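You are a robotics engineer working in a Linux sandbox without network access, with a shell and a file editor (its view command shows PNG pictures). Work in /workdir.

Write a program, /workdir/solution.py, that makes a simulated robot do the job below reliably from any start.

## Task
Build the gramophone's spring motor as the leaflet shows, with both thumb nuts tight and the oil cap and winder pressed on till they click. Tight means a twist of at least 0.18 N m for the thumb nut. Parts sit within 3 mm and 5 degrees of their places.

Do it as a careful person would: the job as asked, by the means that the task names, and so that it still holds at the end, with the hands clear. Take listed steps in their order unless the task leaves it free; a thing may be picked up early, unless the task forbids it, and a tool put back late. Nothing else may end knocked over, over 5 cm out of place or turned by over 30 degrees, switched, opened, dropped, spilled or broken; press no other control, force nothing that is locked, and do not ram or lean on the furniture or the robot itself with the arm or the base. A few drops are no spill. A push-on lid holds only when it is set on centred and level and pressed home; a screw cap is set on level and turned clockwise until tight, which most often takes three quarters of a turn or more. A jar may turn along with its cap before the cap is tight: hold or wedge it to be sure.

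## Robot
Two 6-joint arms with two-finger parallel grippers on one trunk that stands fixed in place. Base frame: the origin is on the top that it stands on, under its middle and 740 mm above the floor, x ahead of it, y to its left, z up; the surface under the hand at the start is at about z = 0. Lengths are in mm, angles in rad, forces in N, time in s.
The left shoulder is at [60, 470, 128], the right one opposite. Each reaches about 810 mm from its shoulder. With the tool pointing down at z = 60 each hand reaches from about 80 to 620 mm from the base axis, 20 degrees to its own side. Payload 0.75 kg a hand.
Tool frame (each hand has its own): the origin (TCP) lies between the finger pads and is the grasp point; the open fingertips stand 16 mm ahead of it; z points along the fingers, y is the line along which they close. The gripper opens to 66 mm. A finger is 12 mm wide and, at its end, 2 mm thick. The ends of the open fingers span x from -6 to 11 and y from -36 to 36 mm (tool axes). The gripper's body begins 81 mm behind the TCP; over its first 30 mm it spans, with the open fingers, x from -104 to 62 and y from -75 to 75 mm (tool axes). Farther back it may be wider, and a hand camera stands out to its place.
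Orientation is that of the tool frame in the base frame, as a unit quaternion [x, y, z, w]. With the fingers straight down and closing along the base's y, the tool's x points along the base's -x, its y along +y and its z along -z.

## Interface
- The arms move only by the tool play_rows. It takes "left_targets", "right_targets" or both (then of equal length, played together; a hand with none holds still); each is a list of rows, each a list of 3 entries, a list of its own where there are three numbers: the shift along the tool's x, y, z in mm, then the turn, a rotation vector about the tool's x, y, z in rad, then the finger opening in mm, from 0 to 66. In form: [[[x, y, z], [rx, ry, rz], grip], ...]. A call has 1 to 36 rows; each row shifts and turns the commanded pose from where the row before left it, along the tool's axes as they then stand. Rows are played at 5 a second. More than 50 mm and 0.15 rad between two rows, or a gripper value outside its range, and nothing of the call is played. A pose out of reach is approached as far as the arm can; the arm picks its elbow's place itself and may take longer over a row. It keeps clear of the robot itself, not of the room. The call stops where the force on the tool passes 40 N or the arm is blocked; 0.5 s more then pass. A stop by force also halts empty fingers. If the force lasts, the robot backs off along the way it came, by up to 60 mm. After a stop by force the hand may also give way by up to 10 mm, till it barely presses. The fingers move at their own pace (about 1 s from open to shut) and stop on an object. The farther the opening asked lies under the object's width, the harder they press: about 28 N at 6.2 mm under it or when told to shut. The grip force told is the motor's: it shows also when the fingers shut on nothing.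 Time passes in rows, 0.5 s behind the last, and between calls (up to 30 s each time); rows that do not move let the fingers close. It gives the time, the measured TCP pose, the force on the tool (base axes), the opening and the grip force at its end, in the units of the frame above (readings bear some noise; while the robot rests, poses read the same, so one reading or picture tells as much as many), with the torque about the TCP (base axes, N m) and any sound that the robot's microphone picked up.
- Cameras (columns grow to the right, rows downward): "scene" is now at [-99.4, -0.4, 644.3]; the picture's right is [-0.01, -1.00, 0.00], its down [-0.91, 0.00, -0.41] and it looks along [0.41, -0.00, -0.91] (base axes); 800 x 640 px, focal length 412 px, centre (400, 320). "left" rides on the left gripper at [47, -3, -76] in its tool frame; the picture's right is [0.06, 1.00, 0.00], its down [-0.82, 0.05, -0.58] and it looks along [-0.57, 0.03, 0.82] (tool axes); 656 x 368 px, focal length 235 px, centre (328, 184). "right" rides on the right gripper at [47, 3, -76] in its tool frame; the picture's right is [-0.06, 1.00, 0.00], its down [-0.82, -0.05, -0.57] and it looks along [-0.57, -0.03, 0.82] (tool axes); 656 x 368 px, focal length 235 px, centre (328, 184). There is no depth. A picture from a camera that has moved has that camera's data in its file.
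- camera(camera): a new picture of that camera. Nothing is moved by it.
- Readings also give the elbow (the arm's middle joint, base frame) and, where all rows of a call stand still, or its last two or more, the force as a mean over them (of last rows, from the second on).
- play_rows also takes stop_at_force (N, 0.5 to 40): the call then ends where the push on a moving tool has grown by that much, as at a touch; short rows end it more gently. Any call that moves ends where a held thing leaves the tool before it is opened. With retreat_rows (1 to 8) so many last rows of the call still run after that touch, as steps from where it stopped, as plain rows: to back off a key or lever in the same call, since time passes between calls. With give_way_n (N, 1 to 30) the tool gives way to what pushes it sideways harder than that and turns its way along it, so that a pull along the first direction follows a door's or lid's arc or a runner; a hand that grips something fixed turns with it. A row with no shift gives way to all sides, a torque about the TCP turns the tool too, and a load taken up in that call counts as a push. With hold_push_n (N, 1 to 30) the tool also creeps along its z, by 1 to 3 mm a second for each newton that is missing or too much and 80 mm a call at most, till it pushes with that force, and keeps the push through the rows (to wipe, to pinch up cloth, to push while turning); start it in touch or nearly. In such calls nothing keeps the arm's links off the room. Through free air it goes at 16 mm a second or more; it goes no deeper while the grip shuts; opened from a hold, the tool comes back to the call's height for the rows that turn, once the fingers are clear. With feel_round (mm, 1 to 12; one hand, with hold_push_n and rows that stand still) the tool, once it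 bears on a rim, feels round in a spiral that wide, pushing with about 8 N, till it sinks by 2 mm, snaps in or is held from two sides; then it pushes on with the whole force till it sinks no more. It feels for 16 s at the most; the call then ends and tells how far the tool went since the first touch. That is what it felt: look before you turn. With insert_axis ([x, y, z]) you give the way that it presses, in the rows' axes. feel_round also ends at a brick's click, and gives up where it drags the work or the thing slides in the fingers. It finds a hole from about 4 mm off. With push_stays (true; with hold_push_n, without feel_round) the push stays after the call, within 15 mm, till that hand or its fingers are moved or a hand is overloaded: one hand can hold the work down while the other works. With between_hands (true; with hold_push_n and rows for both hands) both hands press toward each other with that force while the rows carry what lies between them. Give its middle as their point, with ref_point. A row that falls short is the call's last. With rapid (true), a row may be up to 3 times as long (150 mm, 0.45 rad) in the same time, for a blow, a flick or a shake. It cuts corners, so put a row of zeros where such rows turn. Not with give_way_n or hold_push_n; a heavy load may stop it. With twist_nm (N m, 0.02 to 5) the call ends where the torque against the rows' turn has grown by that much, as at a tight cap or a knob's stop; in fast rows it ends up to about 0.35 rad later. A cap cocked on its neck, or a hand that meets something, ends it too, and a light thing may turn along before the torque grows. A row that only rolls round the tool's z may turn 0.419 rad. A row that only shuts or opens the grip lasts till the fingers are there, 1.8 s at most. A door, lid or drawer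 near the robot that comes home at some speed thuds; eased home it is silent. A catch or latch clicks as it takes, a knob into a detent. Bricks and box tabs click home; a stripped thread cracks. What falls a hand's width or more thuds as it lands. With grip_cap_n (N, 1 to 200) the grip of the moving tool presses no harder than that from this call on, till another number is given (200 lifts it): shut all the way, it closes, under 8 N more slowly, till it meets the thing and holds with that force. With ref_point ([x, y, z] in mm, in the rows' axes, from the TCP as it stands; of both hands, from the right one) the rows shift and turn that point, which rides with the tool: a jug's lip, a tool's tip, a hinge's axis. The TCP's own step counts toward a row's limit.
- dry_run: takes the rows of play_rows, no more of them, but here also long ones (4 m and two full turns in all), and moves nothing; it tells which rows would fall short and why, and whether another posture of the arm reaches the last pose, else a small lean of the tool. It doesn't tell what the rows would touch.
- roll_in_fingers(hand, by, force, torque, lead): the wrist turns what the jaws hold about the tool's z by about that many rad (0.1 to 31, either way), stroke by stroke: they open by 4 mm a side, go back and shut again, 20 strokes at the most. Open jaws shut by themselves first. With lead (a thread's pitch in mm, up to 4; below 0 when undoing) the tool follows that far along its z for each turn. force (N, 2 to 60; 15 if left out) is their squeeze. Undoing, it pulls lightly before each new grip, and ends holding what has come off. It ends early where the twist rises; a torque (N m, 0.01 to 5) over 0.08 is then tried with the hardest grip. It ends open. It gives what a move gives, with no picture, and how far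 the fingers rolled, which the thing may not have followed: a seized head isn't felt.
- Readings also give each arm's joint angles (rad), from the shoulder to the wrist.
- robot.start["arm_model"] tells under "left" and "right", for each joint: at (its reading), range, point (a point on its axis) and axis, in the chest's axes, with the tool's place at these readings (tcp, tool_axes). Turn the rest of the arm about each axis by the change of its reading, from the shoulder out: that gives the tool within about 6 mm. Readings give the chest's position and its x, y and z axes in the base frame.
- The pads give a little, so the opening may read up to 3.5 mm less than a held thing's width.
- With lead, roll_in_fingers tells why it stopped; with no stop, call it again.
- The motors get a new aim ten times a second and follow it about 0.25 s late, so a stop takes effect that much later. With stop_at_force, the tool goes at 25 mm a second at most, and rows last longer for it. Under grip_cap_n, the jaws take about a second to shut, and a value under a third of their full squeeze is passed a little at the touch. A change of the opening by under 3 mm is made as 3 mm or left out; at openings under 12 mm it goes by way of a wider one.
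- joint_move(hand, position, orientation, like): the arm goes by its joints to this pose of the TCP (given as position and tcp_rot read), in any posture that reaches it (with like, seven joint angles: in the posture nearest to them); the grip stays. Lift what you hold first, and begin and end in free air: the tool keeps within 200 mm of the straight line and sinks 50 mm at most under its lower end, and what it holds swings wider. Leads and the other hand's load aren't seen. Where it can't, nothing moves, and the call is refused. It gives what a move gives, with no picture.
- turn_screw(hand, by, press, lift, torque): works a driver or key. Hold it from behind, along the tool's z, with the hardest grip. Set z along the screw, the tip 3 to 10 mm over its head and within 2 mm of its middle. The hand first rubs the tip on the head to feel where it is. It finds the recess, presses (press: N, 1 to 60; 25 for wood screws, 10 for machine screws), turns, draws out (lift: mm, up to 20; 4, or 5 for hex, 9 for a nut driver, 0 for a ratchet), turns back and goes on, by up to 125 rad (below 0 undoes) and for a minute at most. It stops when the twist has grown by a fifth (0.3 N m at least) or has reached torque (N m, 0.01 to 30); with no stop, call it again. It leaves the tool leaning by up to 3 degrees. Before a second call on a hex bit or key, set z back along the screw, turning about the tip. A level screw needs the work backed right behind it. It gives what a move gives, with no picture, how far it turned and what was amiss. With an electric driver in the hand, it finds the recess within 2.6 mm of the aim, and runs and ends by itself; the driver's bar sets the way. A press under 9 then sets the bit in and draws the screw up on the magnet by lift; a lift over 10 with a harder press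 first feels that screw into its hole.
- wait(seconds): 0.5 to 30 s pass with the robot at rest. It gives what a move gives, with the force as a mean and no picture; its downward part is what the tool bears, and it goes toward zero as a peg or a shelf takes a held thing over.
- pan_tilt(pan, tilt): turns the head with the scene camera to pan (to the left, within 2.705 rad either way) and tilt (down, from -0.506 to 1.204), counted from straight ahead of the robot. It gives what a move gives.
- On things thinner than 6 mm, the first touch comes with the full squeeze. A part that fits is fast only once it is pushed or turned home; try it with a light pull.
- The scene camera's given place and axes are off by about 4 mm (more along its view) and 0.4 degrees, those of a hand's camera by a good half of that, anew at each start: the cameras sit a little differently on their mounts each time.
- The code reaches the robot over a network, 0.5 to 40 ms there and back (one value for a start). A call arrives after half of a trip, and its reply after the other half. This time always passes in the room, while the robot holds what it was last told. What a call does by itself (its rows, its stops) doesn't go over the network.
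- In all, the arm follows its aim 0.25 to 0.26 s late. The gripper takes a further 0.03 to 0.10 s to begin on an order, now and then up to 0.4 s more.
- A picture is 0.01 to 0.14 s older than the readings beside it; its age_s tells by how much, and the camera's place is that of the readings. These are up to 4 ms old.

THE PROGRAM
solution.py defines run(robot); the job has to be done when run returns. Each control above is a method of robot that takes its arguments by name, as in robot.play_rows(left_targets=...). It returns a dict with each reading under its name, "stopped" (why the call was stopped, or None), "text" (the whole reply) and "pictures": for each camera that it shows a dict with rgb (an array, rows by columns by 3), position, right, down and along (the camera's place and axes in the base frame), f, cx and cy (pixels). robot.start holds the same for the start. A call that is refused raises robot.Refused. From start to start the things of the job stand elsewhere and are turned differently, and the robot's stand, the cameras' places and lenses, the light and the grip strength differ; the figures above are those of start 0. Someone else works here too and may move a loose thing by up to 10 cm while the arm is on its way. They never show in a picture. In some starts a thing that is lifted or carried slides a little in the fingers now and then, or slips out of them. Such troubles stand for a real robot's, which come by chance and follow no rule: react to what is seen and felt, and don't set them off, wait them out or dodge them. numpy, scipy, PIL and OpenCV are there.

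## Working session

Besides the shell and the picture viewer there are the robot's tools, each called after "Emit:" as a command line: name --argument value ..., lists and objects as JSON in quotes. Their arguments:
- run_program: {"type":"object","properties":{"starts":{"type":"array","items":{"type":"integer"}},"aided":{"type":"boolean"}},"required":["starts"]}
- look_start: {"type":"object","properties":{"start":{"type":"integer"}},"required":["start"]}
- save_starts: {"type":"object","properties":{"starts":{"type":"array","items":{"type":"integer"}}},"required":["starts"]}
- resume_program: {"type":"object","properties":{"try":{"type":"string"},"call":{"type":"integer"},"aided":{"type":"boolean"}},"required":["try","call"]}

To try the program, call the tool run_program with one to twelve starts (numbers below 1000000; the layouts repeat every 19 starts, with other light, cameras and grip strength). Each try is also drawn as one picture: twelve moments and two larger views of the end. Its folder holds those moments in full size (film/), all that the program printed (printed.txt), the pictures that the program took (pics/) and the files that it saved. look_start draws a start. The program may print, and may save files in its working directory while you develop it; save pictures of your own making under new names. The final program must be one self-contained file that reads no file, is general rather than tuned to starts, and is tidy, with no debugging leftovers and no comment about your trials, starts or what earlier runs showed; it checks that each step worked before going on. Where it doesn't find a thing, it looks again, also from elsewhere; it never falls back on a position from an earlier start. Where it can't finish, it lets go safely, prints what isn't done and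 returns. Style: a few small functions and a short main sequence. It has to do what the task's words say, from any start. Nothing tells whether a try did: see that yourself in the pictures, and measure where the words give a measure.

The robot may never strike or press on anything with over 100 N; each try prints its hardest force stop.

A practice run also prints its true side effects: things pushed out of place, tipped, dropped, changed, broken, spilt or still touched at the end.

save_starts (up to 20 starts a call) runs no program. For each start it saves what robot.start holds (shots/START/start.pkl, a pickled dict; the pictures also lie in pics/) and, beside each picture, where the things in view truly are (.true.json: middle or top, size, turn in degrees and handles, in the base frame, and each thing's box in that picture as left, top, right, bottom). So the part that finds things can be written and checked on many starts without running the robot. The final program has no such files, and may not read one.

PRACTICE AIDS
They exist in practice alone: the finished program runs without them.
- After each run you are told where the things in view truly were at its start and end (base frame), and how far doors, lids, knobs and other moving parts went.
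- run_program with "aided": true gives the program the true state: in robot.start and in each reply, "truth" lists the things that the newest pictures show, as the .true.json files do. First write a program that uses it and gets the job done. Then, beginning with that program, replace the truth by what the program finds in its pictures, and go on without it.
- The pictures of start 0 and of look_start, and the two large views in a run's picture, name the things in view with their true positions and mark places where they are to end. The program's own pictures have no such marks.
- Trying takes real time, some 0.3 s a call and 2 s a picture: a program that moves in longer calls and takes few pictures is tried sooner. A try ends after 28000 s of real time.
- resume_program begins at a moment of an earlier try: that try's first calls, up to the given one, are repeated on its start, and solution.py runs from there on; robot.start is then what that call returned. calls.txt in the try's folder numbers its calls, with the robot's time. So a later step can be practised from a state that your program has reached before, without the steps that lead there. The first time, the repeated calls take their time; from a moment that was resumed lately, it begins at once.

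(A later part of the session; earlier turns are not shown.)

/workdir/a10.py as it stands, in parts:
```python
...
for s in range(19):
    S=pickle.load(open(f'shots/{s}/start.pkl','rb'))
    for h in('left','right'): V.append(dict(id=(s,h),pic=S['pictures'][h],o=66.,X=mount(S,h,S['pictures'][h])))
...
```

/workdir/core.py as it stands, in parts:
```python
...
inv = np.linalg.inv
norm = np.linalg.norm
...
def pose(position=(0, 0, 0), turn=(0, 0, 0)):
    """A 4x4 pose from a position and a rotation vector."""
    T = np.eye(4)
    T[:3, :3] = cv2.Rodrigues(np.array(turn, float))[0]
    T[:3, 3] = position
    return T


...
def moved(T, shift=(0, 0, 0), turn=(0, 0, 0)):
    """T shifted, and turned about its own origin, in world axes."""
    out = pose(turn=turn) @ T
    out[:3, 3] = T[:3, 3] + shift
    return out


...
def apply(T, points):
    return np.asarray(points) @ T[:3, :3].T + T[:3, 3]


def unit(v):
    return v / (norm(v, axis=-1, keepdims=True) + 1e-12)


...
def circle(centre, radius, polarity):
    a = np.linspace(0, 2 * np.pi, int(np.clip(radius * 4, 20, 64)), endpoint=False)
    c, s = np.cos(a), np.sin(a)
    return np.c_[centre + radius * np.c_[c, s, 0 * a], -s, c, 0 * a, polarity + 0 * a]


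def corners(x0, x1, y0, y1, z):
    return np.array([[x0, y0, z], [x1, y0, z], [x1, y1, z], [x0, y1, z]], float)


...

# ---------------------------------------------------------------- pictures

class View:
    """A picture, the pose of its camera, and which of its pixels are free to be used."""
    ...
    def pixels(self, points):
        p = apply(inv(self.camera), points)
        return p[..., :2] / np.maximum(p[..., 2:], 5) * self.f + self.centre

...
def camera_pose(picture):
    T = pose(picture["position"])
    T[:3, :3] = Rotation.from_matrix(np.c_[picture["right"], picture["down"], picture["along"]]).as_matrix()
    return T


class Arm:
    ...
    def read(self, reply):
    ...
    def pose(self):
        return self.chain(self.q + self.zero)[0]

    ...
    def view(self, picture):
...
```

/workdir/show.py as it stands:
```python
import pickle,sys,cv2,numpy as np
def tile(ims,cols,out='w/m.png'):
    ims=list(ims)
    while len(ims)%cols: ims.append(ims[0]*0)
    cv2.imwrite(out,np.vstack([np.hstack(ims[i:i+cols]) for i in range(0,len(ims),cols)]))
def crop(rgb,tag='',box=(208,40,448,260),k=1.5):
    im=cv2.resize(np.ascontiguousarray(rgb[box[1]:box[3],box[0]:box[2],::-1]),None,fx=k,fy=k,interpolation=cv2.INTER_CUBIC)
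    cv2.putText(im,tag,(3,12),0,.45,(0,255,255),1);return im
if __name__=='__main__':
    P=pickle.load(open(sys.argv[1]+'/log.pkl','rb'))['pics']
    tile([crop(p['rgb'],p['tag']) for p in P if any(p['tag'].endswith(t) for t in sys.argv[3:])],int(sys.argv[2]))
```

Emit:
run_program --starts '[0]' --aided true

```text
start 0: the program ran to its end; ended at 141 s after 119 calls; force stops 0; side effects: none; picture: runs/011_start0/film.png
truly, at the start (base frame, mm): fibre wheel middle [18.0, 273.0, 19.0], turned 120.0 degrees; spring barrel middle [96.0, 95.0, 13.0], turned -15.0 degrees; brass wheel middle [282.0, 345.0, 20.0], turned -173.0 degrees; ratchet middle [161.0, 238.0, 8.0], turned -18.0 degrees; governor middle [363.0, 176.0, 20.0], turned 136.0 degrees; motor bridge middle [266.0, -257.0, 27.0], turned -87.0 degrees; pillar middle [89.0, -235.0, 21.0], turned -4.0 degrees; rubber cushion middle [197.0, -339.0, 5.0], turned -19.0 degrees; pillar middle [131.0, -220.0, 21.0], turned -170.0 degrees; rubber cushion middle [388.0, -223.0, 5.0], turned -20.0 degrees; turntable hub middle [311.0, 86.0, 9.0], turned -33.0 degrees; thumb nut middle [136.0, -349.0, 7.0], turned -10.0 degrees; thumb nut middle [391.0, -21.0, 7.0], turned 88.0 degrees; oil cap middle [131.0, -309.0, 9.0], turned -166.0 degrees; winder middle [138.0, -161.0, 9.0], turned -103.0 degrees; wheel board middle [280.0, 245.0, 13.0], turned -90.0 degrees
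truly, at the end (base frame, mm): fibre wheel middle [18.0, 273.0, 19.0], turned 120.0 degrees; spring barrel middle [96.0, 95.0, 13.0], turned -15.0 degrees; brass wheel middle [282.0, 345.0, 20.0], turned -173.0 degrees; ratchet middle [161.0, 238.0, 8.0], turned -18.0 degrees; governor middle [363.0, 176.0, 20.0], turned 136.0 degrees; motor bridge middle [266.0, -257.0, 27.0], turned -87.0 degrees; pillar middle [89.0, -235.0, 21.0], turned -4.0 degrees; rubber cushion middle [197.0, -339.0, 5.0], turned -19.0 degrees; pillar middle [131.0, -220.0, 21.0], turned -170.0 degrees; rubber cushion middle [388.0, -223.0, 5.0], turned -20.0 degrees; turntable hub middle [311.0, 86.0, 9.0], turned -33.0 degrees; thumb nut middle [136.0, -349.0, 7.0], turned -10.0 degrees; thumb nut middle [391.0, -21.0, 7.0], turned 88.0 degrees; oil cap middle [131.0, -309.0, 9.0], turned -166.0 degrees; winder middle [138.0, -161.0, 9.0], turned -103.0 degrees; wheel board middle [280.0, 245.0, 13.0], turned -90.0 degrees
```

```bash
cd /workdir && cat > a17.py <<'E'
from show import *
from core import *
P=pickle.load(open('runs/011_start0/log.pkl','rb'))['pics']
ims=[];k=6
for p in P:
    if not p['tag'].endswith('side') or 'bridge' in p['tag']: continue
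    v=View(dict(rgb=p['rgb'],f=235.3,cx=328,cy=184),p['camera']);c=np.array(p['truth']['centre'])*[1,1,0]
    d=c-v.camera[:3,3];s=unit(np.cross(d,Z))
    rr,zz=np.meshgrid(np.arange(-36,36,1/k),np.arange(58,-20,-1/k))
    at=v.pixels(c+rr[...,None]*s+zz[...,None]*Z).astype(np.float32)
    im=cv2.remap(p['rgb'],at[...,0],at[...,1],cv2.INTER_CUBIC)[...,::-1];im=(255*(im/255.)**.7).astype('u1').copy()
    for z in range(0,50,10): im[int((58-z)*k),::6]=(255,0,0)
    for r in range(-30,31,10): im[::6,int((36+r)*k)]=(255,0,0)
    cv2.putText(im,p['tag']+' el%.0f'%np.degrees(np.arctan2(-d[2],norm(d[:2]))),(3,12),0,.5,(0,0,255),1);ims.append(im)
tile(ims,4)
E
python3 a17.py
```

```text
(no output)
```

View /workdir/w/m.png

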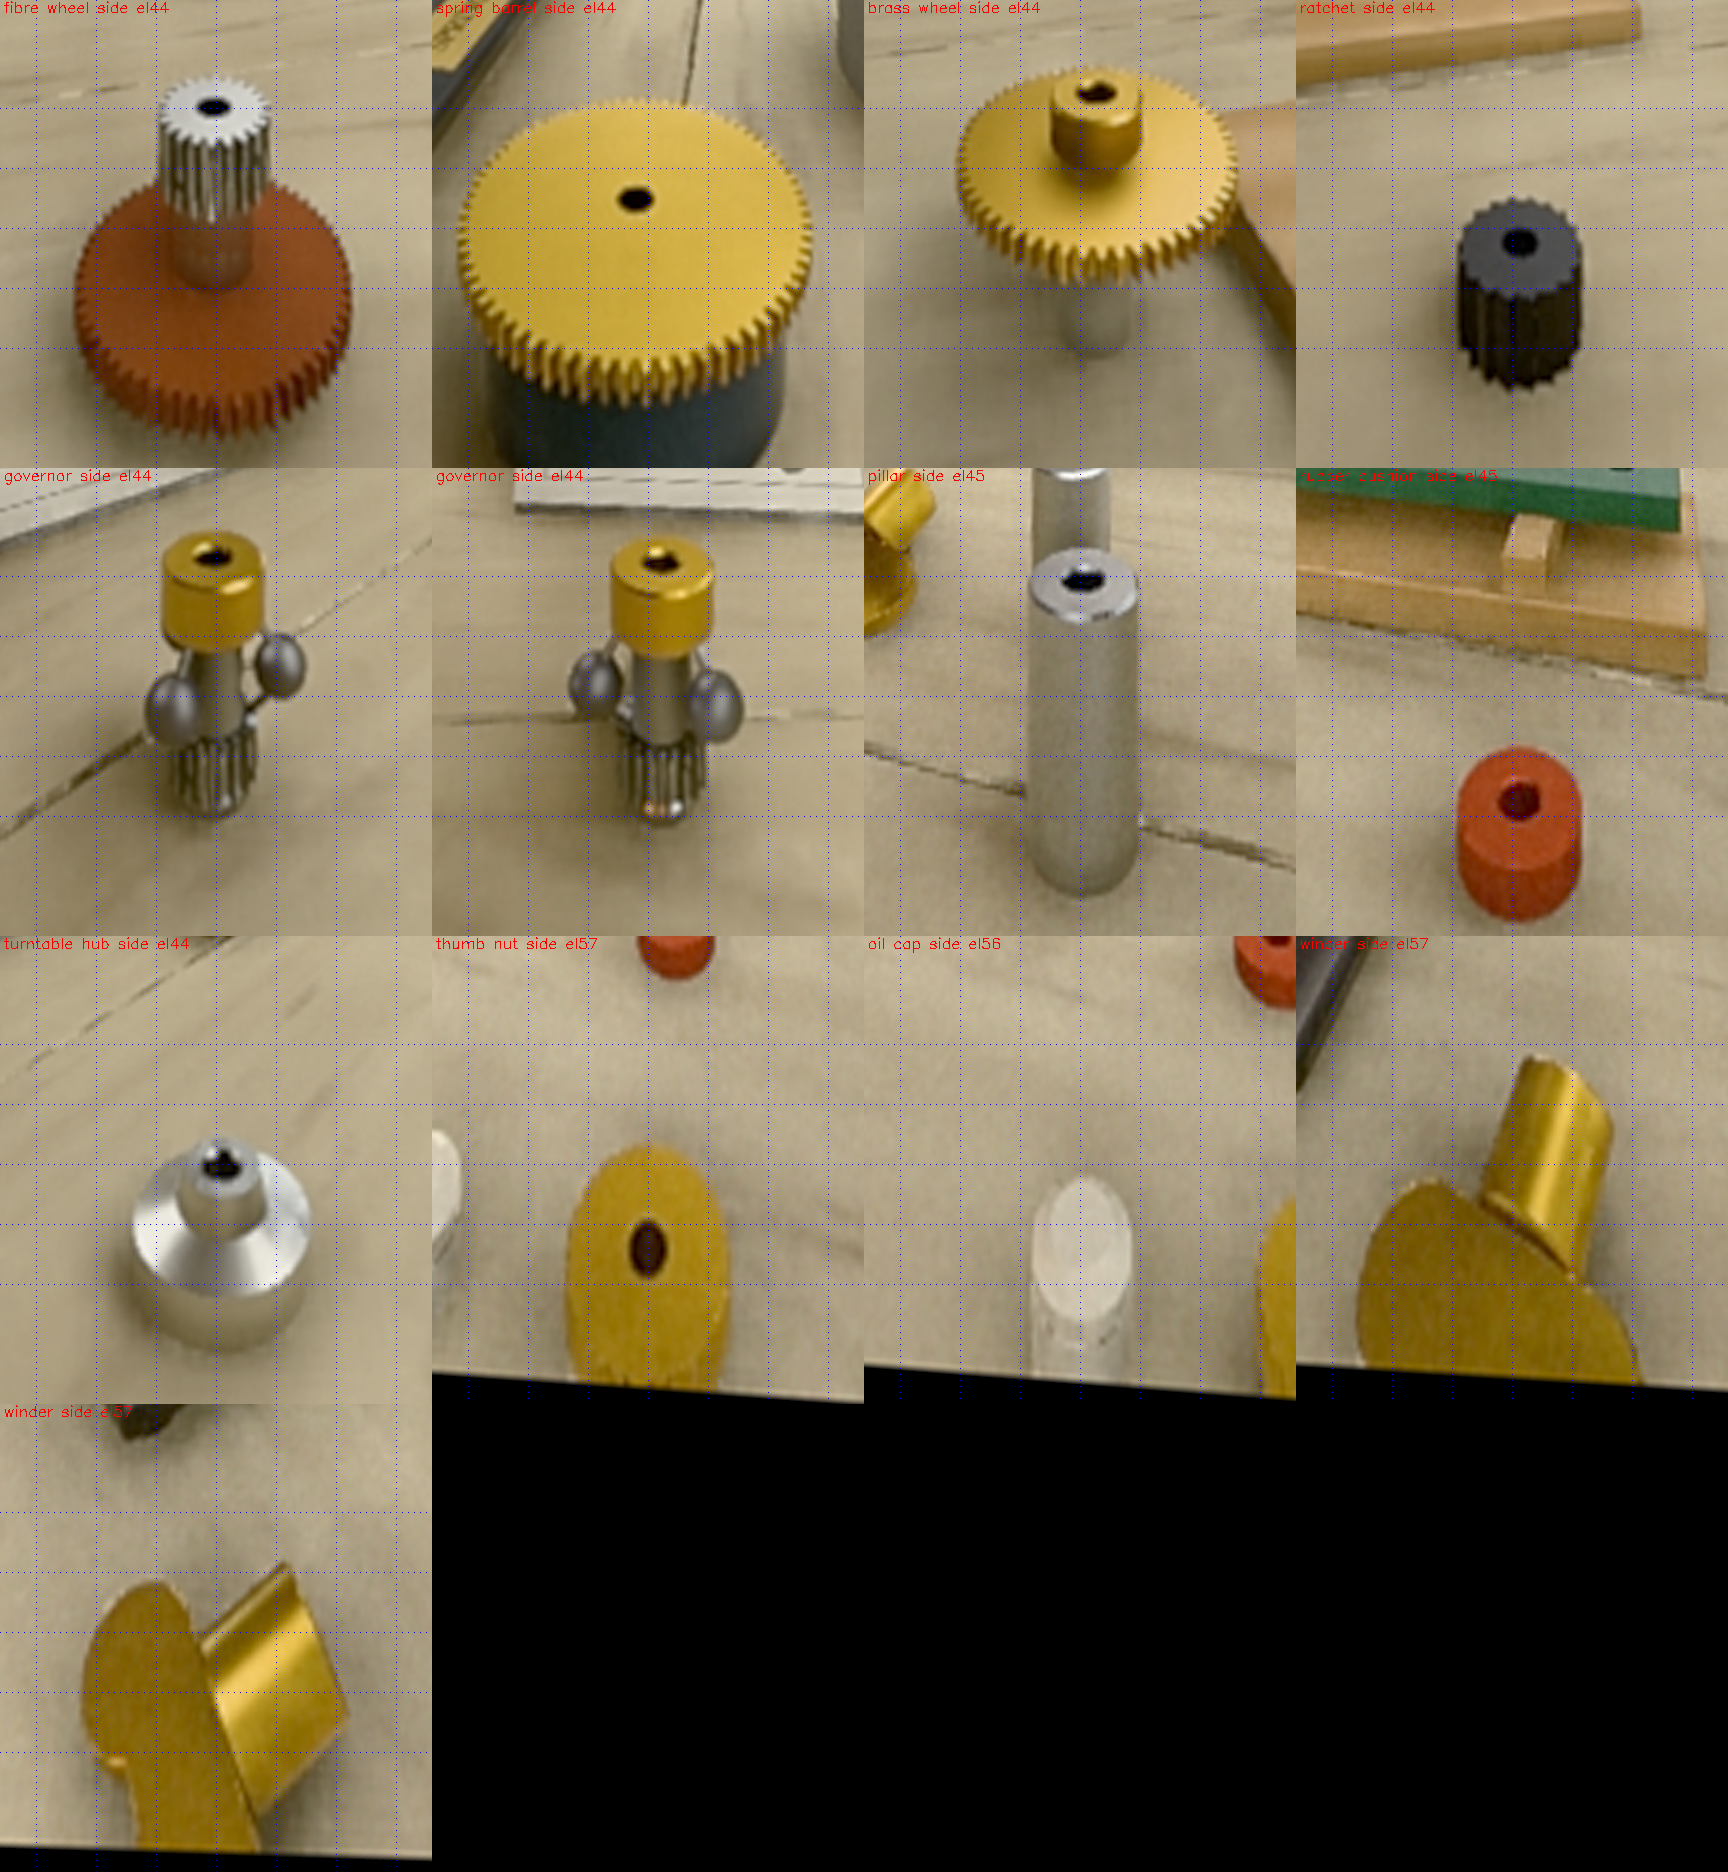

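```bash
cd /workdir
python3 - <<'E'
from show import *
from core import *
ims=[]
for s in range(19):
    S=pickle.load(open(f'shots/{s}/start.pkl','rb'));p=S['pictures']['scene'];v=View(p,camera_pose(p))
    k=.36
    yy,xx=np.meshgrid(np.arange(620,-620,-1/k),np.arange(760,-130,-1/k))
    at=v.pixels(np.stack([xx,yy,0*xx],-1)).astype(np.float32)
    im=cv2.remap(p['rgb'],at[...,0],at[...,1],cv2.INTER_LINEAR)[...,::-1].copy()
    for x in (0,400,500): im[int((760-x)*k),::5]=(255,0,0)
    for y in (-400,0,400): im[::5,int((620-y)*k)]=(255,0,0)
    cv2.putText(im,str(s),(3,16),0,.6,(0,0,255),2);ims.append(im)
tile(ims,4)
E
```

```text
(no output)
```

View /workdir/w/m.png

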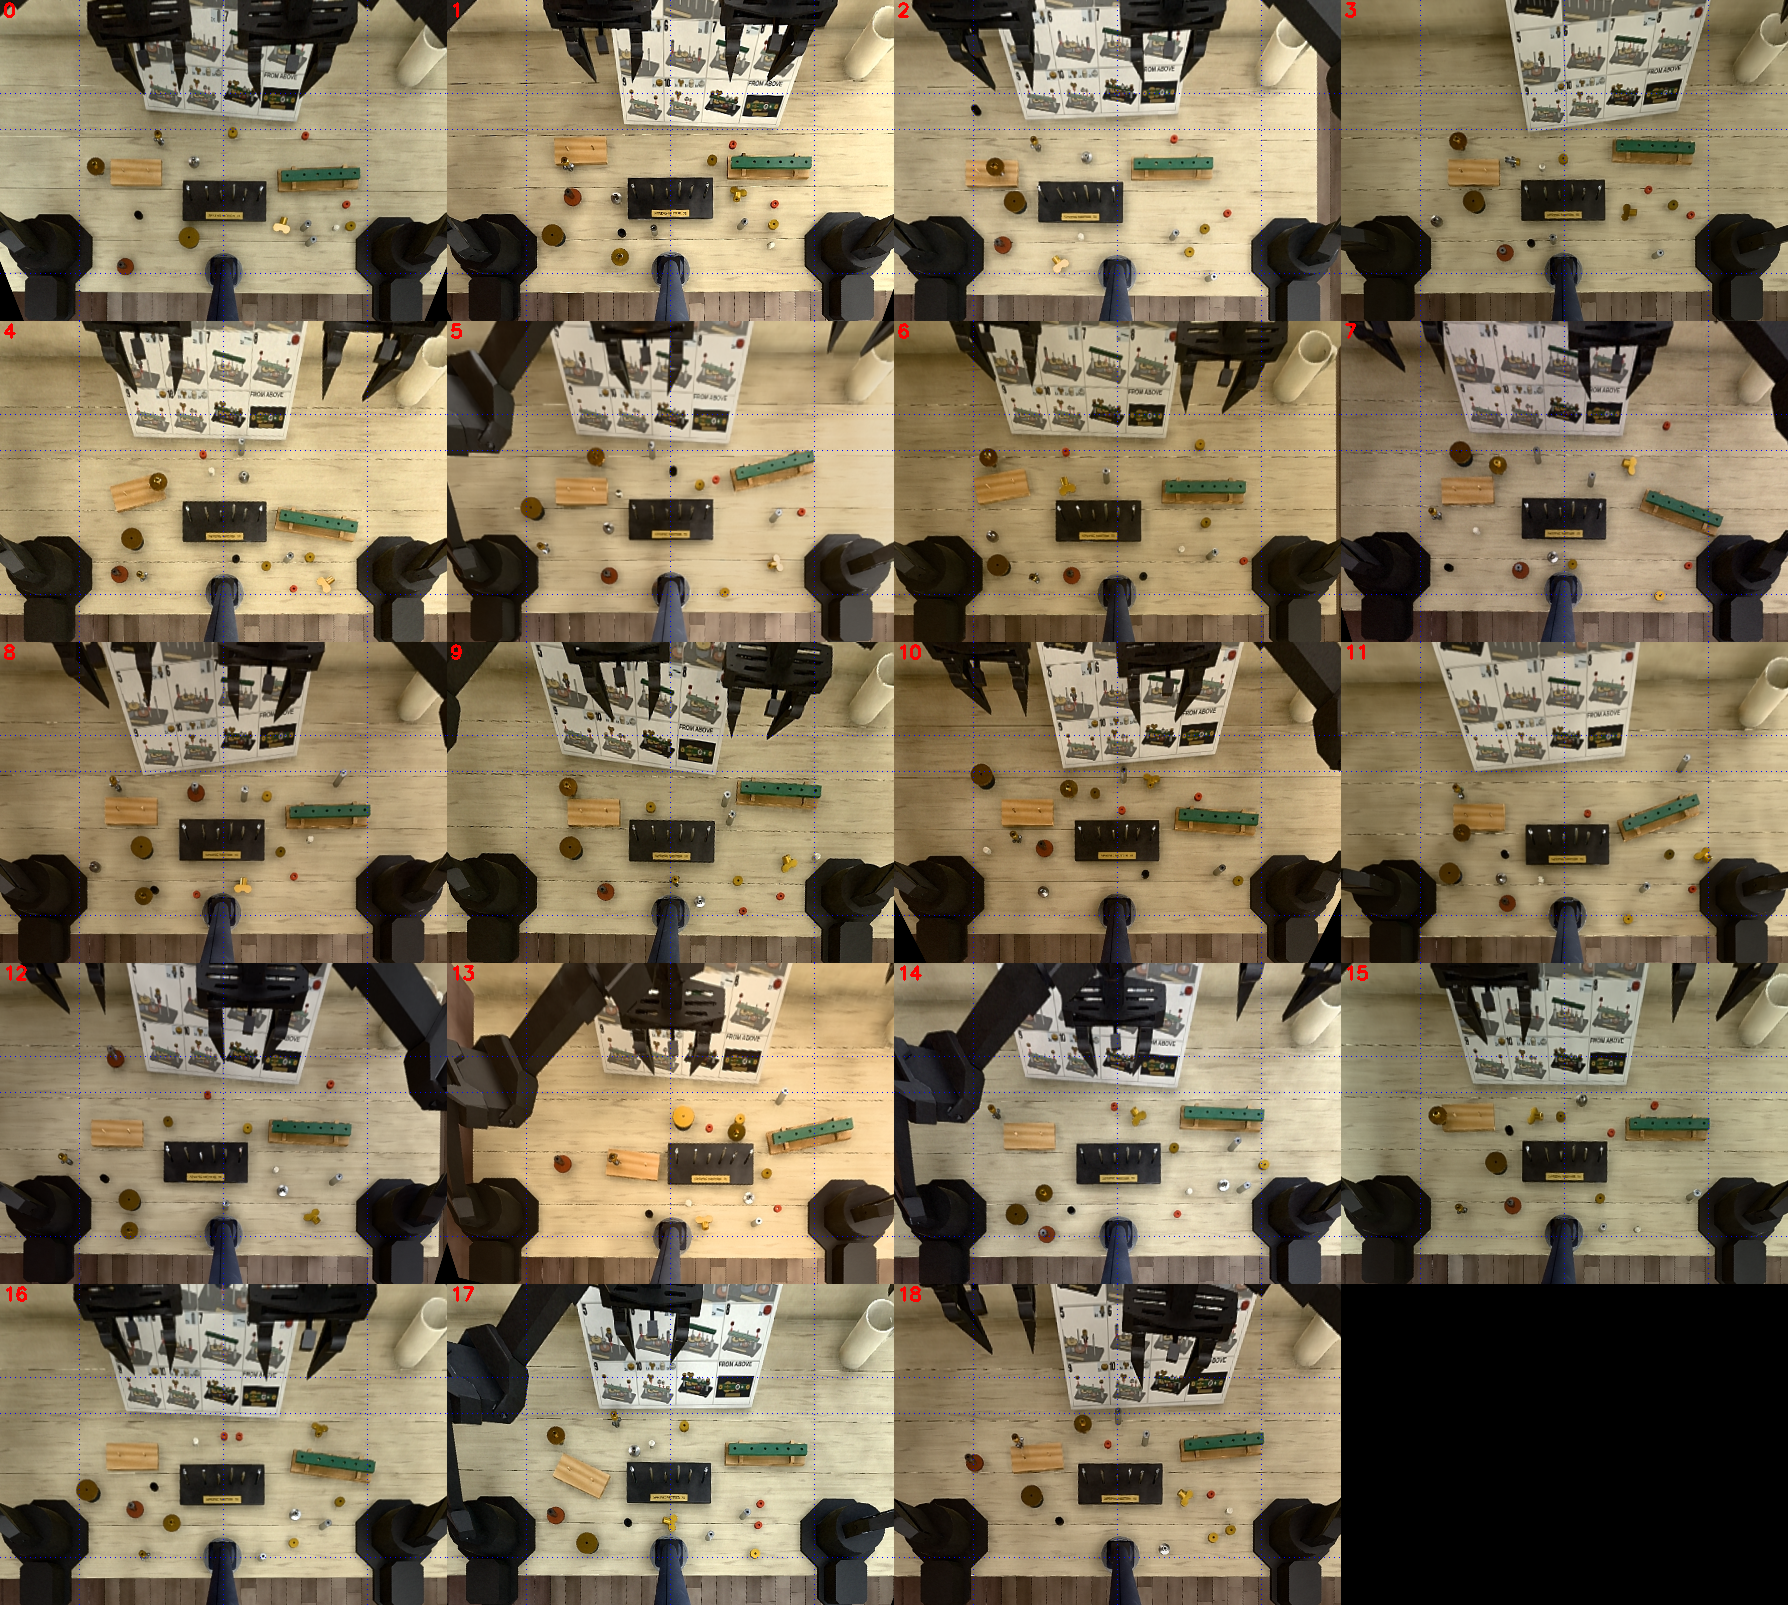

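```bash
cd /workdir
cat > parts.py <<'E'
from core import *

# ---------------------------------------------------------------- the parts
# A shape is a list of convex pieces, each a material and a cloud of points.

def ring(radius, z):
    return circle([0, 0, z], radius, 0)[:, :3]


def drum(material, radius, bottom, top, top_radius=None):
    return material, np.vstack([ring(radius, bottom), ring(top_radius or radius, top)])


def face(material, radius, z):
    return material, ring(radius, z)


def bore(height, radius=3.4):
    return [face("hole", radius, -0.01), face("hole", radius, height + 0.02)]


def placed(piece, position, turn=(0, 0, 0)):
    return piece[0], apply(pose(position, turn), piece[1])


def ball(position, radius):
    return "steel", position + radius * np.vstack([ring(np.cos(a), np.sin(a)) for a in np.linspace(-1.3, 1.3, 7)])


POSTS = np.array([[0, 90.5, 90], [0, 45.3, 85], [0, 9, 68], [0, -23.3, 95], [0, -53.5, 79], [0, -90.5, 90]])

SHAPES = {
    "fibre wheel": [drum("fibre", 22, 0, 5), drum("mirror", 6.3, 5, 26.5), drum("mirror", 8.6, 26.5, 38),
                    face("steel", 8.4, 38.01), *bore(38, 3.1)],
    "spring barrel": [drum("dark", 23, 0, 20), drum("brass", 27, 20, 25), *bore(25, 3.1)],
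    "ratchet": [drum("dark", 10.5, 0, 15), face("dark", 10.4, 15.01), *bore(15, 3.1)],
    "brass wheel": [drum("mirror", 6, 0, 17), drum("mirror", 8.6, 17, 27), drum("brass", 22, 27, 32),
                    drum("brass", 7.5, 32, 40.5), *bore(40.5, 3.2)],
    "governor": [drum("mirror", 7.2, 0, 10), drum("mirror", 5, 10, 31), drum("brass", 8.5, 31, 40.5), *bore(40.5, 3.2),
                 *[ball(12 * np.array([np.cos(a), np.sin(a), 1.75]), 4) for a in (0, 2.094, 4.189)]],
    "pillar": [drum("mirror", 9, 0, 42), face("steel", 8.8, 42.01), *bore(42)],
    "rubber cushion": [drum("rubber", 10, 0, 9), *bore(9)],
    "thumb nut": [drum("brass", 13, 0, 13), *bore(13, 3.1)],
    "turntable hub": [drum("mirror", 15, 0, 7), drum("steel", 15, 7, 10, 7), drum("steel", 7, 10, 17, 5.5), *bore(17, 3.2)],
    "oil cap": [drum("cream", 8, 0, 14), drum("white", 8, 14, 17, 5.5), face("hole", 3.1, -0.01)],
    "winder": [drum("brass", 9.5, 0, 19), face("hole", 3.2, -0.01),
               *[placed(drum("brass", 11.5, -2.5, 2.5), [x, 0, 27.5], X * np.pi / 2) for x in (-12, 12)]],
    "motor bridge": [("green", np.vstack([corners(-14, 14, -105, 105, z) for z in (0, 9)])),
                     *[placed(face("hole", 3.7, 9.02), [0, y, 0]) for y in POSTS[:, 1]]],
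}


def draw(view, shape, T, margin, fine=3):
    """How much of each pixel of a window every piece covers, and the window's corner."""
    pixels = [view.pixels(apply(T, points)) for _, points in shape]
    corner = np.floor(np.vstack(pixels).min(0)).astype(int) - margin
    size = np.minimum(np.ceil(np.vstack(pixels).max(0)).astype(int) + margin + 1 - corner, 900)
    level = apply(inv(T), view.camera[:3, 3])[2]
    labels = np.zeros(size[::-1] * fine, np.uint8)
    for i in np.argsort([-abs(points[:, 2].mean() - level) for _, points in shape]):
        hull = cv2.convexHull(np.int32(((pixels[i] - corner + 0.5) * fine - 0.5) * 8))
        cv2.fillConvexPoly(labels, hull, int(i) + 1, shift=3)
    return [cv2.resize(np.float32(labels == i), size, interpolation=cv2.INTER_AREA) for i in range(len(shape) + 1)], corner


def edge_field(layers):
    """Twice the angle of the edges, as cosine and sine, and their squared strength."""
    gx, gy = (np.array([cv2.Sobel(layer, -1, *d, scale=1 / 8) for layer in layers]) for d in ((1, 0), (0, 1)))
    return (gx ** 2 - gy ** 2).sum(0), (2 * gx * gy).sum(0), (gx ** 2 + gy ** 2).sum(0)


def window(image, corner, size):
    return cv2.warpAffine(image, np.float32([[1, 0, -corner[0]], [0, 1, -corner[1]]]), tuple(size), flags=cv2.INTER_NEAREST)


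def ground(view, pixels, z=0):
    rays = np.concatenate([(pixels - view.centre) / view.f, np.ones_like(pixels[..., :1])], -1) @ view.camera[:3, :3].T
    return view.camera[:3, 3] + rays * (z - view.camera[2, 3]) / np.minimum(rays[..., 2:], -1e-3)
E
cat > a18.py <<'E'
# align models at truth by edges only; gather colour samples
from parts import *
from show import *
import json,glob
def rest(t):
    n=t['name'];h={'fibre wheel':38,'spring barrel':25,'ratchet':15,'brass wheel':40.5,'governor':40.5,'pillar':42,'rubber cushion':9,'thumb nut':13,'turntable hub':17,'oil cap':17,'winder':39,'motor bridge':9}[n]
    yaw=np.radians(t['yaw'])+(np.pi/2 if n=='motor bridge' else 0)
    return pose(t['centre'],Z*yaw)@pose(turn=X*np.radians(t['tilt']))@pose([0,0,-h/2])
def ematch(v,shape,T,reach):
    if not hasattr(v,'E'):
        c,s,m=edge_field(np.log(v.smooth+15).transpose(2,0,1));m=np.sqrt(m)+1e-6
        v.E=[x/(m*(m+.08))*v.free for x in(c,s)]
    for r in (reach,2):
        L,corner=draw(v,shape,T,3);c,s,m=edge_field([cv2.GaussianBlur(l,(0,0),.7) for l in L]);m=np.sqrt(m)+1e-6
        size=np.array(m.shape[::-1])+2*r
        S=sum(cv2.matchTemplate(window(np.float32(e),corner-r,size),t/m,cv2.TM_CCORR) for e,t in zip(v.E,(c,s)))/m.sum()
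        S2=cv2.resize(S,None,fx=5,fy=5,interpolation=cv2.INTER_CUBIC);d=(np.array(cv2.minMaxLoc(S2)[3])-2)/5-r
        p=apply(T,np.vstack([x[1] for x in shape]).mean(0));T=moved(T,ground(v,v.pixels(p)+d,p[2])-p)
    return T,S2.max()
def overlay(v,shape,T,tag,size=70,k=None):
    p=apply(T,np.vstack([x[1] for x in shape]).mean(0));c=v.pixels(p);d=apply(inv(v.camera),p)[2];k=k or 250/(size*v.f/d)
    M=np.float32([[k,0,125-k*c[0]],[0,k,125-k*c[1]]]);im=cv2.warpAffine(v.rgb[...,::-1].copy(),M,(250,250),flags=cv2.INTER_CUBIC)
    w=View(dict(rgb=im,f=v.f*k,cx=0,cy=0),v.camera);w.centre=(v.centre-c)*k+125
    L,corner=draw(w,shape,T,2,1);lab=window(np.float32(np.argmax(L,0)),-corner,(250,250))
    e=(cv2.dilate(lab,np.ones((2,2)))!=lab)&((np.indices((250,250)).sum(0)//2)%2==0);im[e]=(255,255,0)
    cv2.putText(im,tag,(3,12),0,.45,(0,0,255),1);return im
if __name__=='__main__':
    P=pickle.load(open('runs/011_start0/log.pkl','rb'))['pics'];ims=[]
    for p in P:
        v=View(dict(rgb=p['rgb'],f=235.3,cx=328,cy=184),p['camera']);v.free=p['free'];t=p['truth'];T0=rest(t)
        T,q=max((ematch(v,SHAPES[t['name']],T0@pose(turn=Z*a),14) for a in ((0,np.pi) if 'bridge' in t['name'] else (0,))),key=lambda x:x[1])
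        print(p['tag'],(T-T0)[:3,3].round(1),round(q,2));ims.append(overlay(v,SHAPES[t['name']],T,p['tag'],70 if 'bridge' not in p['tag'] else 200))
    tile(ims,7)
E
python3 a18.py
```

```text
fibre wheel side [ 3.3 -0.1 -0. ] 0.34
fibre wheel top [ 5.2 -0.1 -0. ] 0.28
spring barrel side [1.9 1.9 0. ] 0.53
spring barrel top [ 2.2 -1.  -0. ] 0.45
brass wheel side [ 3.1 -3.2 -0. ] 0.46
brass wheel top [ 3.3 -3.9  0. ] 0.5
ratchet side [ 2.2 -1.8 -0. ] 0.69
ratchet top [ 2.2 -1.9  0. ] 0.56
governor side [ 3.4 -2.3  0. ] 0.31
governor top [ 3.4 -2.7  0. ] 0.36
governor side [ 3.3 -2.2  0. ] 0.33
governor top [ 3.  -2.9  0. ] 0.38
motor bridge side [-6.7 -3.8 -0. ] 0.45
motor bridge top [-3.6 -4.  -0. ] 0.4
pillar side [-4.  -1.6 -0. ] 0.44
pillar top [-3.7 -1.4  0. ] 0.46
rubber cushion side [-6.8 -2.8  0. ] 0.65
rubber cushion top [-4.9 -2.6  0. ] 0.76
turntable hub side [ 1.2 -3.8  0. ] 0.39
turntable hub top [ 2.  -4.6 -0. ] 0.42
thumb nut side [-5.2 -1.5  0. ] 0.52
thumb nut top [-4.7 -1.9  0. ] 0.7
oil cap side [-5.2 -1.8 -0. ] 0.4
oil cap top [-4.5 -1.7 -0. ] 0.59
winder side [-4.  -2.4  0. ] 0.27
winder top [-2.  -2.6  0. ] 0.46
winder side [-1.7 -3.1  0. ] 0.31
winder top [-1.9 -2.6  0. ] 0.45
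```

View /workdir/w/m.png

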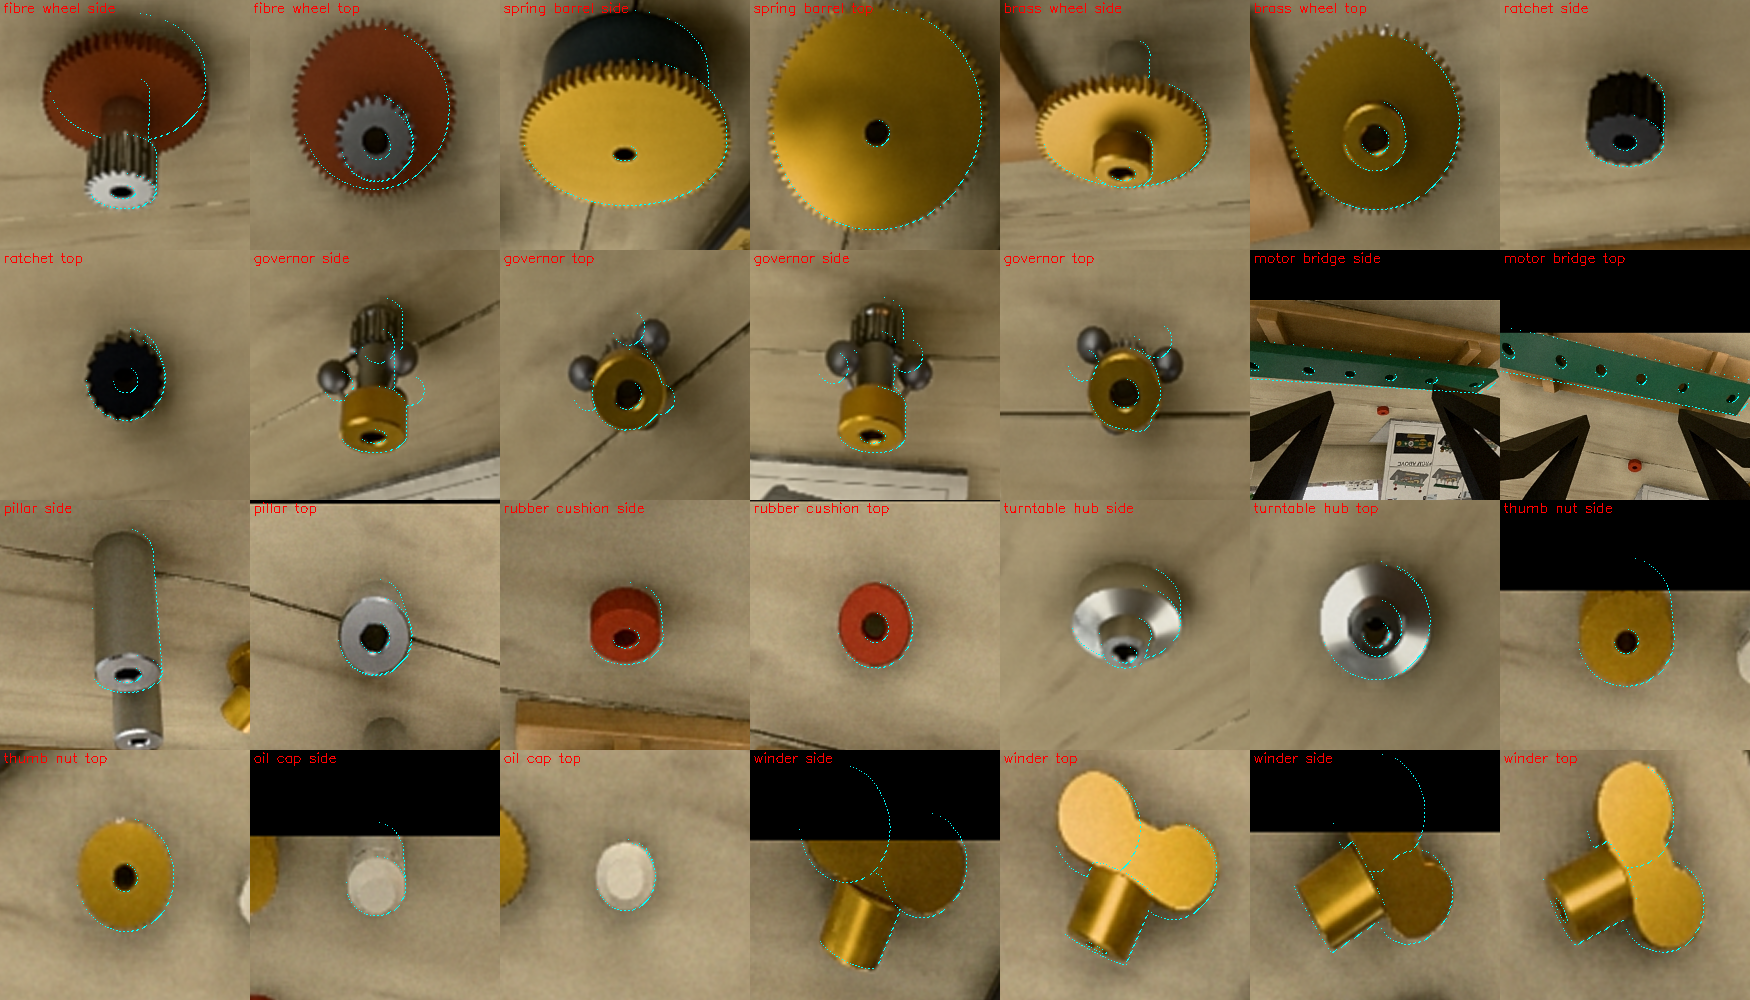

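```bash
cd /workdir && sed -i 's/e=(cv2.dilate(lab,np.ones((2,2)))!=lab)/e=((lab!=np.roll(lab,1,0))|(lab!=np.roll(lab,1,1)))/' a18.py && cat > a19.py <<'E'
from a18 import *
P=pickle.load(open('runs/011_start0/log.pkl','rb'))['pics']
def views(n):
    out=[]
    for p in P:
        if p['truth']['name']==n:
            v=View(dict(rgb=p['rgb'],f=235.3,cx=328,cy=184),p['camera']);v.free=p['free'];out.append([v,ematch(v,SHAPES[n],rest(p['truth']),14)[0]])
    return out
M={'fibre wheel':(lambda p:[drum("fibre",22,p[0],p[1]),drum("mirror",p[2],p[1],p[3]),drum("mirror",8.6,p[3],38),face("steel",8.4,38.01),*bore(38,p[4])],[3,8,6.3,26.5,3.1]),
'brass wheel':(lambda p:[drum("mirror",p[0],0,17),drum("brass",22,p[1],p[2]),drum("brass",p[3],p[2],40.5),*bore(40.5,p[4])],[6,27,32,7.5,3.2]),
'spring barrel':(lambda p:[drum("dark",p[0],0,p[1]),drum("brass",27,p[1],25),*bore(25,p[2])],[23,20,3.1]),
'governor':(lambda p:[drum("mirror",p[0],0,p[1]),drum("mirror",p[2],p[1],p[3]),drum("brass",p[4],p[3],40.5),*bore(40.5,3.2),*[ball(np.array([p[5]*np.cos(a+p[8]/10),p[5]*np.sin(a+p[8]/10),p[6]]),p[7]) for a in (0,2.094,4.189)]],[7.2,10,5,31,8.5,12,22,4,5]),
'turntable hub':(lambda p:[drum("mirror",15,0,p[0]),drum("steel",15,p[0],p[1],p[2]),drum("steel",p[2],p[1],17,p[3]),*bore(17,3.2)],[7,10,7,5.5]),
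'winder':(lambda p:[drum("brass",p[0],0,p[1]),face("hole",3.2,-.01),*[placed(drum("brass",p[2],-p[3],p[3]),[x*p[4],0,p[5]],X*np.pi/2) for x in(-1,1)]],[9,19,10,2.5,13.5,29])}
ims=[]
for n,(f,p) in M.items():
    V=views(n);p=np.array(p,float)
    if n=='winder': V=V[1::2]+V[2:3]
    sc=lambda p:sum(ematch(v,f(p),T,3)[1] for v,T in V)
    if n=='governor': p[8]=max(range(0,21),key=lambda a:sc(np.r_[p[:8],a]))
    b=sc(p)
    for st in (1,1,.5,.5,.25):
        for i in range(len(p)):
            for d in(st,-st):
                q=p.copy();q[i]+=d;s=sc(q)
                if s>b+.002: p,b=q,s;break
    print(n,p,round(b/len(V),2))
    for v,T in V[:2]: ims.append(overlay(v,f(p),ematch(v,f(p),T,3)[0],n))
tile(ims,6)
E
time python3 a19.py
```

```text
fibre wheel [ 5.  11.   5.3 24.5  3.1] 0.45
brass wheel [ 6.  27.  32.   7.5  3.7] 0.48
spring barrel [23.75 18.5   3.1 ] 0.5
governor [ 6.7  13.    4.75 30.75  8.5  11.5  22.    4.5  15.5 ] 0.59
turntable hub [ 9.  11.5  7.5  6.5] 0.46
winder [ 9.   18.   10.    1.   13.5  28.75] 0.49
real	0m6.348s
user	0m5.753s
sys	0m0.214s
```

View /workdir/w/m.png

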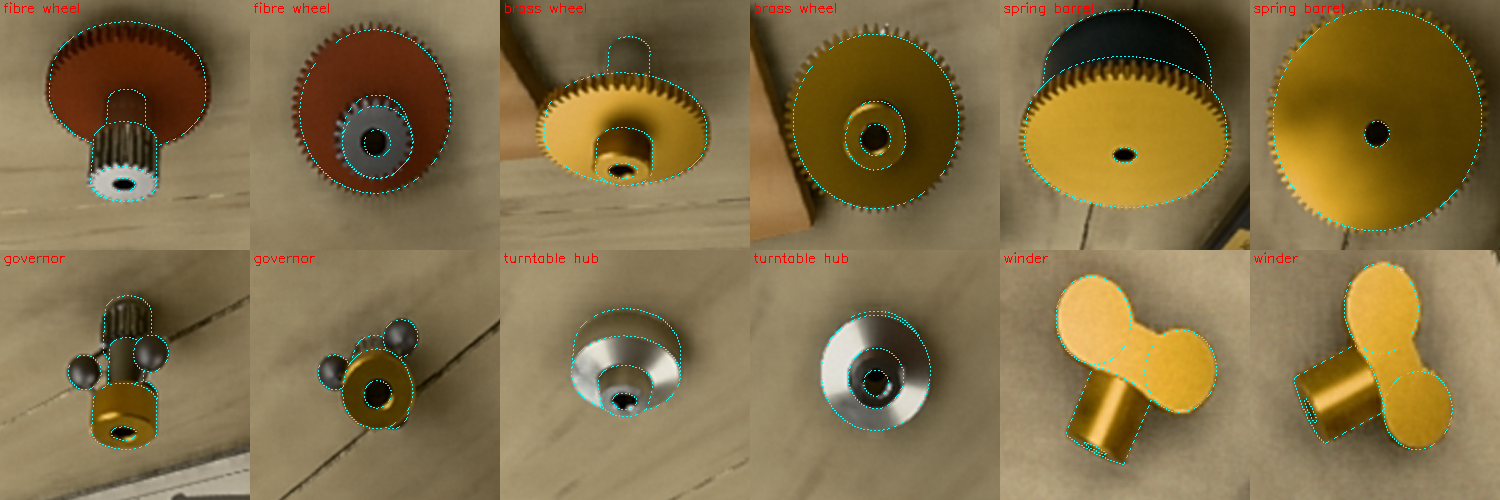

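```bash
cd /workdir && python3 - <<'E'
s=open('parts.py').read()
a=s.index('SHAPES = {');b=s.index('def draw(')
s=s[:a]+'''SHAPES = {
    "fibre wheel": [drum("mirror", 5.5, 0, 5), drum("fibre", 22, 5, 11), drum("mirror", 5.5, 11, 25),
                    drum("mirror", 8.6, 25, 38), face("steel", 8.4, 38.01), *bore(38, 3.1)],
    "spring barrel": [drum("dark", 23.7, 0, 19), drum("brass", 27, 19, 25), *bore(25, 3.1)],
    "ratchet": [drum("dark", 10.5, 0, 15), face("dark", 10.4, 15.01), *bore(15, 3.1)],
    "brass wheel": [drum("mirror", 6, 0, 17), drum("mirror", 8.6, 17, 27), drum("brass", 22, 27, 32),
                    drum("brass", 7.5, 32, 40.5), *bore(40.5)],
    "governor": [drum("mirror", 6.7, 0, 13), drum("mirror", 4.8, 13, 31), drum("brass", 8.5, 31, 40.5), *bore(40.5),
                 *[ball([11.5 * np.cos(a), 11.5 * np.sin(a), 22], 4.5) for a in np.radians([90, 210, 330])]],
    "pillar": [drum("mirror", 9, 0, 42), face("steel", 8.8, 42.01), *bore(42)],
    "rubber cushion": [drum("rubber", 10, 0, 9), *bore(9)],
    "thumb nut": [drum("brass", 13, 0, 13), *bore(13, 3.1)],
    "turntable hub": [drum("mirror", 15, 0, 9), drum("steel", 15, 9, 11.5, 7.5), drum("mirror", 7.5, 11.5, 17, 6.5), *bore(17)],
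    "oil cap": [drum("cream", 8, 0, 14), drum("white", 8, 14, 17, 5.5), face("hole", 3.1, -0.01)],
    "winder": [drum("brass", 9, 0, 19), face("hole", 3.2, -0.01),
               ("brass", np.vstack([corners(-13, 13, -2, 2, z) for z in (19, 34)])),
               *[placed(drum("brass", 10, -2, 2), [x, 0, 29], X * np.pi / 2) for x in (-13.5, 13.5)]],
    "motor bridge": [("green", np.vstack([corners(-14, 14, -105, 105, z) for z in (0, 9)])),
                     *[placed(face("hole", 3.7, 9.02), [0, y, 0]) for y in POSTS[:, 1]]],
}


'''+s[b:]
s+='''

def tones(view):
    """Each pixel's log brightness, redness and blueness against the table top."""
    logs = np.log(view.smooth + 8) @ np.float32([[1 / 3, 1, 0], [1 / 3, -1, -1], [1 / 3, 0, 1]])
    grid = np.stack(np.meshgrid(*[np.arange(0, n, 4.0) for n in view.free.shape[::-1]]), -1)
    spots = ground(view, grid)
    samples = logs[::4, ::4][(view.free[::4, ::4] > 0) & (abs(spots[..., 0] - 170) < 230) & (abs(spots[..., 1]) < 600)]
    table = np.median(samples[samples[:, 0] >= np.median(samples[:, 0])], 0)
    for _ in range(5):
        table = np.average(samples, 0, 1e-9 + np.exp(-0.5 * (((samples - table) / [0.2, 0.05, 0.08]) ** 2).sum(1)))
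    return logs - np.float32(table)
'''
open('parts.py','w').write(s)
E
cat > data.py <<'E'
from a18 import *
def truth(s): return [t for t in json.load(open(f'shots/{s}/pics/000_scene.true.json')) if t['name'] in SHAPES]
def scene_views():
    for s in range(19):
        p=pickle.load(open(f'shots/{s}/start.pkl','rb'))['pictures']['scene'];yield s,View(p,camera_pose(p)),truth(s)
def hand_views():
    for s,S in zip((0,1,10),pickle.load(open('w/bedviews.pkl','rb'))):
        for o in S:
            v=View(dict(rgb=o['rgb'],f=235.3,cx=328,cy=184),pose([200,0,0])@inv(o['pred']));v.free=o['free'];yield s,v,truth(s)
    for p in pickle.load(open('runs/011_start0/log.pkl','rb'))['pics']:
        v=View(dict(rgb=p['rgb'],f=235.3,cx=328,cy=184),p['camera']);v.free=p['free'];yield 0,v,[p['truth']]
E
cat > a20.py <<'E'
from data import *
rng=np.random.default_rng(0);C={}
for src,G in(('s',scene_views()),('h',hand_views())):
  for s,v,ts in G:
    tn=tones(v);used=np.zeros(v.free.shape,np.float32)
    for t in ts:
        T=rest(t);sh=SHAPES[t['name']];c=apply(inv(v.camera),t['centre'])
        px=v.pixels(np.array(t['centre']))
        if c[2]<30 or (src=='h' and norm(c)>280) or not(10<px[0]<v.free.shape[1]-10 and 10<px[1]<v.free.shape[0]-10) or not v.free[int(px[1]),int(px[0])]: continue
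        T,q=max((ematch(v,sh,T@pose(turn=Z*a),int(9*v.f/c[2])+2) for a in ((0,np.pi) if 'bridge' in t['name'] else (0,))),key=lambda x:x[1])
        L,corner=draw(v,sh,T,6);size=L[0].shape[::-1];W=window(tn,corner,size);F=window(v.free,corner,size)>0
        if q<.15: continue
        for i,(l,m) in enumerate(zip(L,['bg']+[x[0] for x in sh])):
            l=cv2.GaussianBlur(l,(0,0),.7 if i else 1.5);x=W[(l>(.8 if i else .99))&F]
            if m=='steel': m+=t['name'][:3]
            if len(x): C.setdefault((m,src),[]).append(x[rng.integers(len(x),size=60)])
C={k:np.vstack(x) for k,x in C.items()};pickle.dump(C,open('w/colours.pkl','wb'))
ims=[]
for m in sorted({k[0] for k in C}):
    im=np.full((240,480,3),255,np.uint8);im[60,:]=200;im[:,140]=200;im[:,340]=200
    for src,col in(('h',(255,0,0)),('s',(0,0,255))):
        if (m,src) not in C: continue
        x=C[m,src];print(m,src,len(x),np.percentile(x,[5,50,95],axis=0).T.round(2).tolist())
        for p in x[rng.integers(len(x),size=1500)]:
            im[int(np.clip(60-p[0]*60,0,239)),int(np.clip(140+p[2]*90,0,239))]=col;im[int(np.clip(60-p[0]*60,0,239)),int(np.clip(340+p[1]*120,240,479))]=col
    cv2.putText(im,m,(3,14),0,.5,(0,0,0),1);ims.append(im)
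tile(ims,4)
E
time python3 a20.py
```

```text
Traceback (most recent call last):
  File "/workdir/a20.py", line 4, in <module>
    for s,v,ts in G:
                  ^
  File "/workdir/data.py", line 5, in scene_views
    p=pickle.load(open(f'shots/{s}/start.pkl','rb'))['pictures']['scene'];yield s,View(p,camera_pose(p)),truth(s)
                                                                                                         ~~~~~^^^
  File "/workdir/data.py", line 2, in truth
    def truth(s): return [t for t in json.load(open(f'shots/{s}/pics/000_scene.true.json')) if t['name'] in SHAPES]
                                                                                               ~^^^^^^^^
TypeError: string indices must be integers, not 'str'

real	0m0.561s
user	0m0.491s
sys	0m0.107s
```

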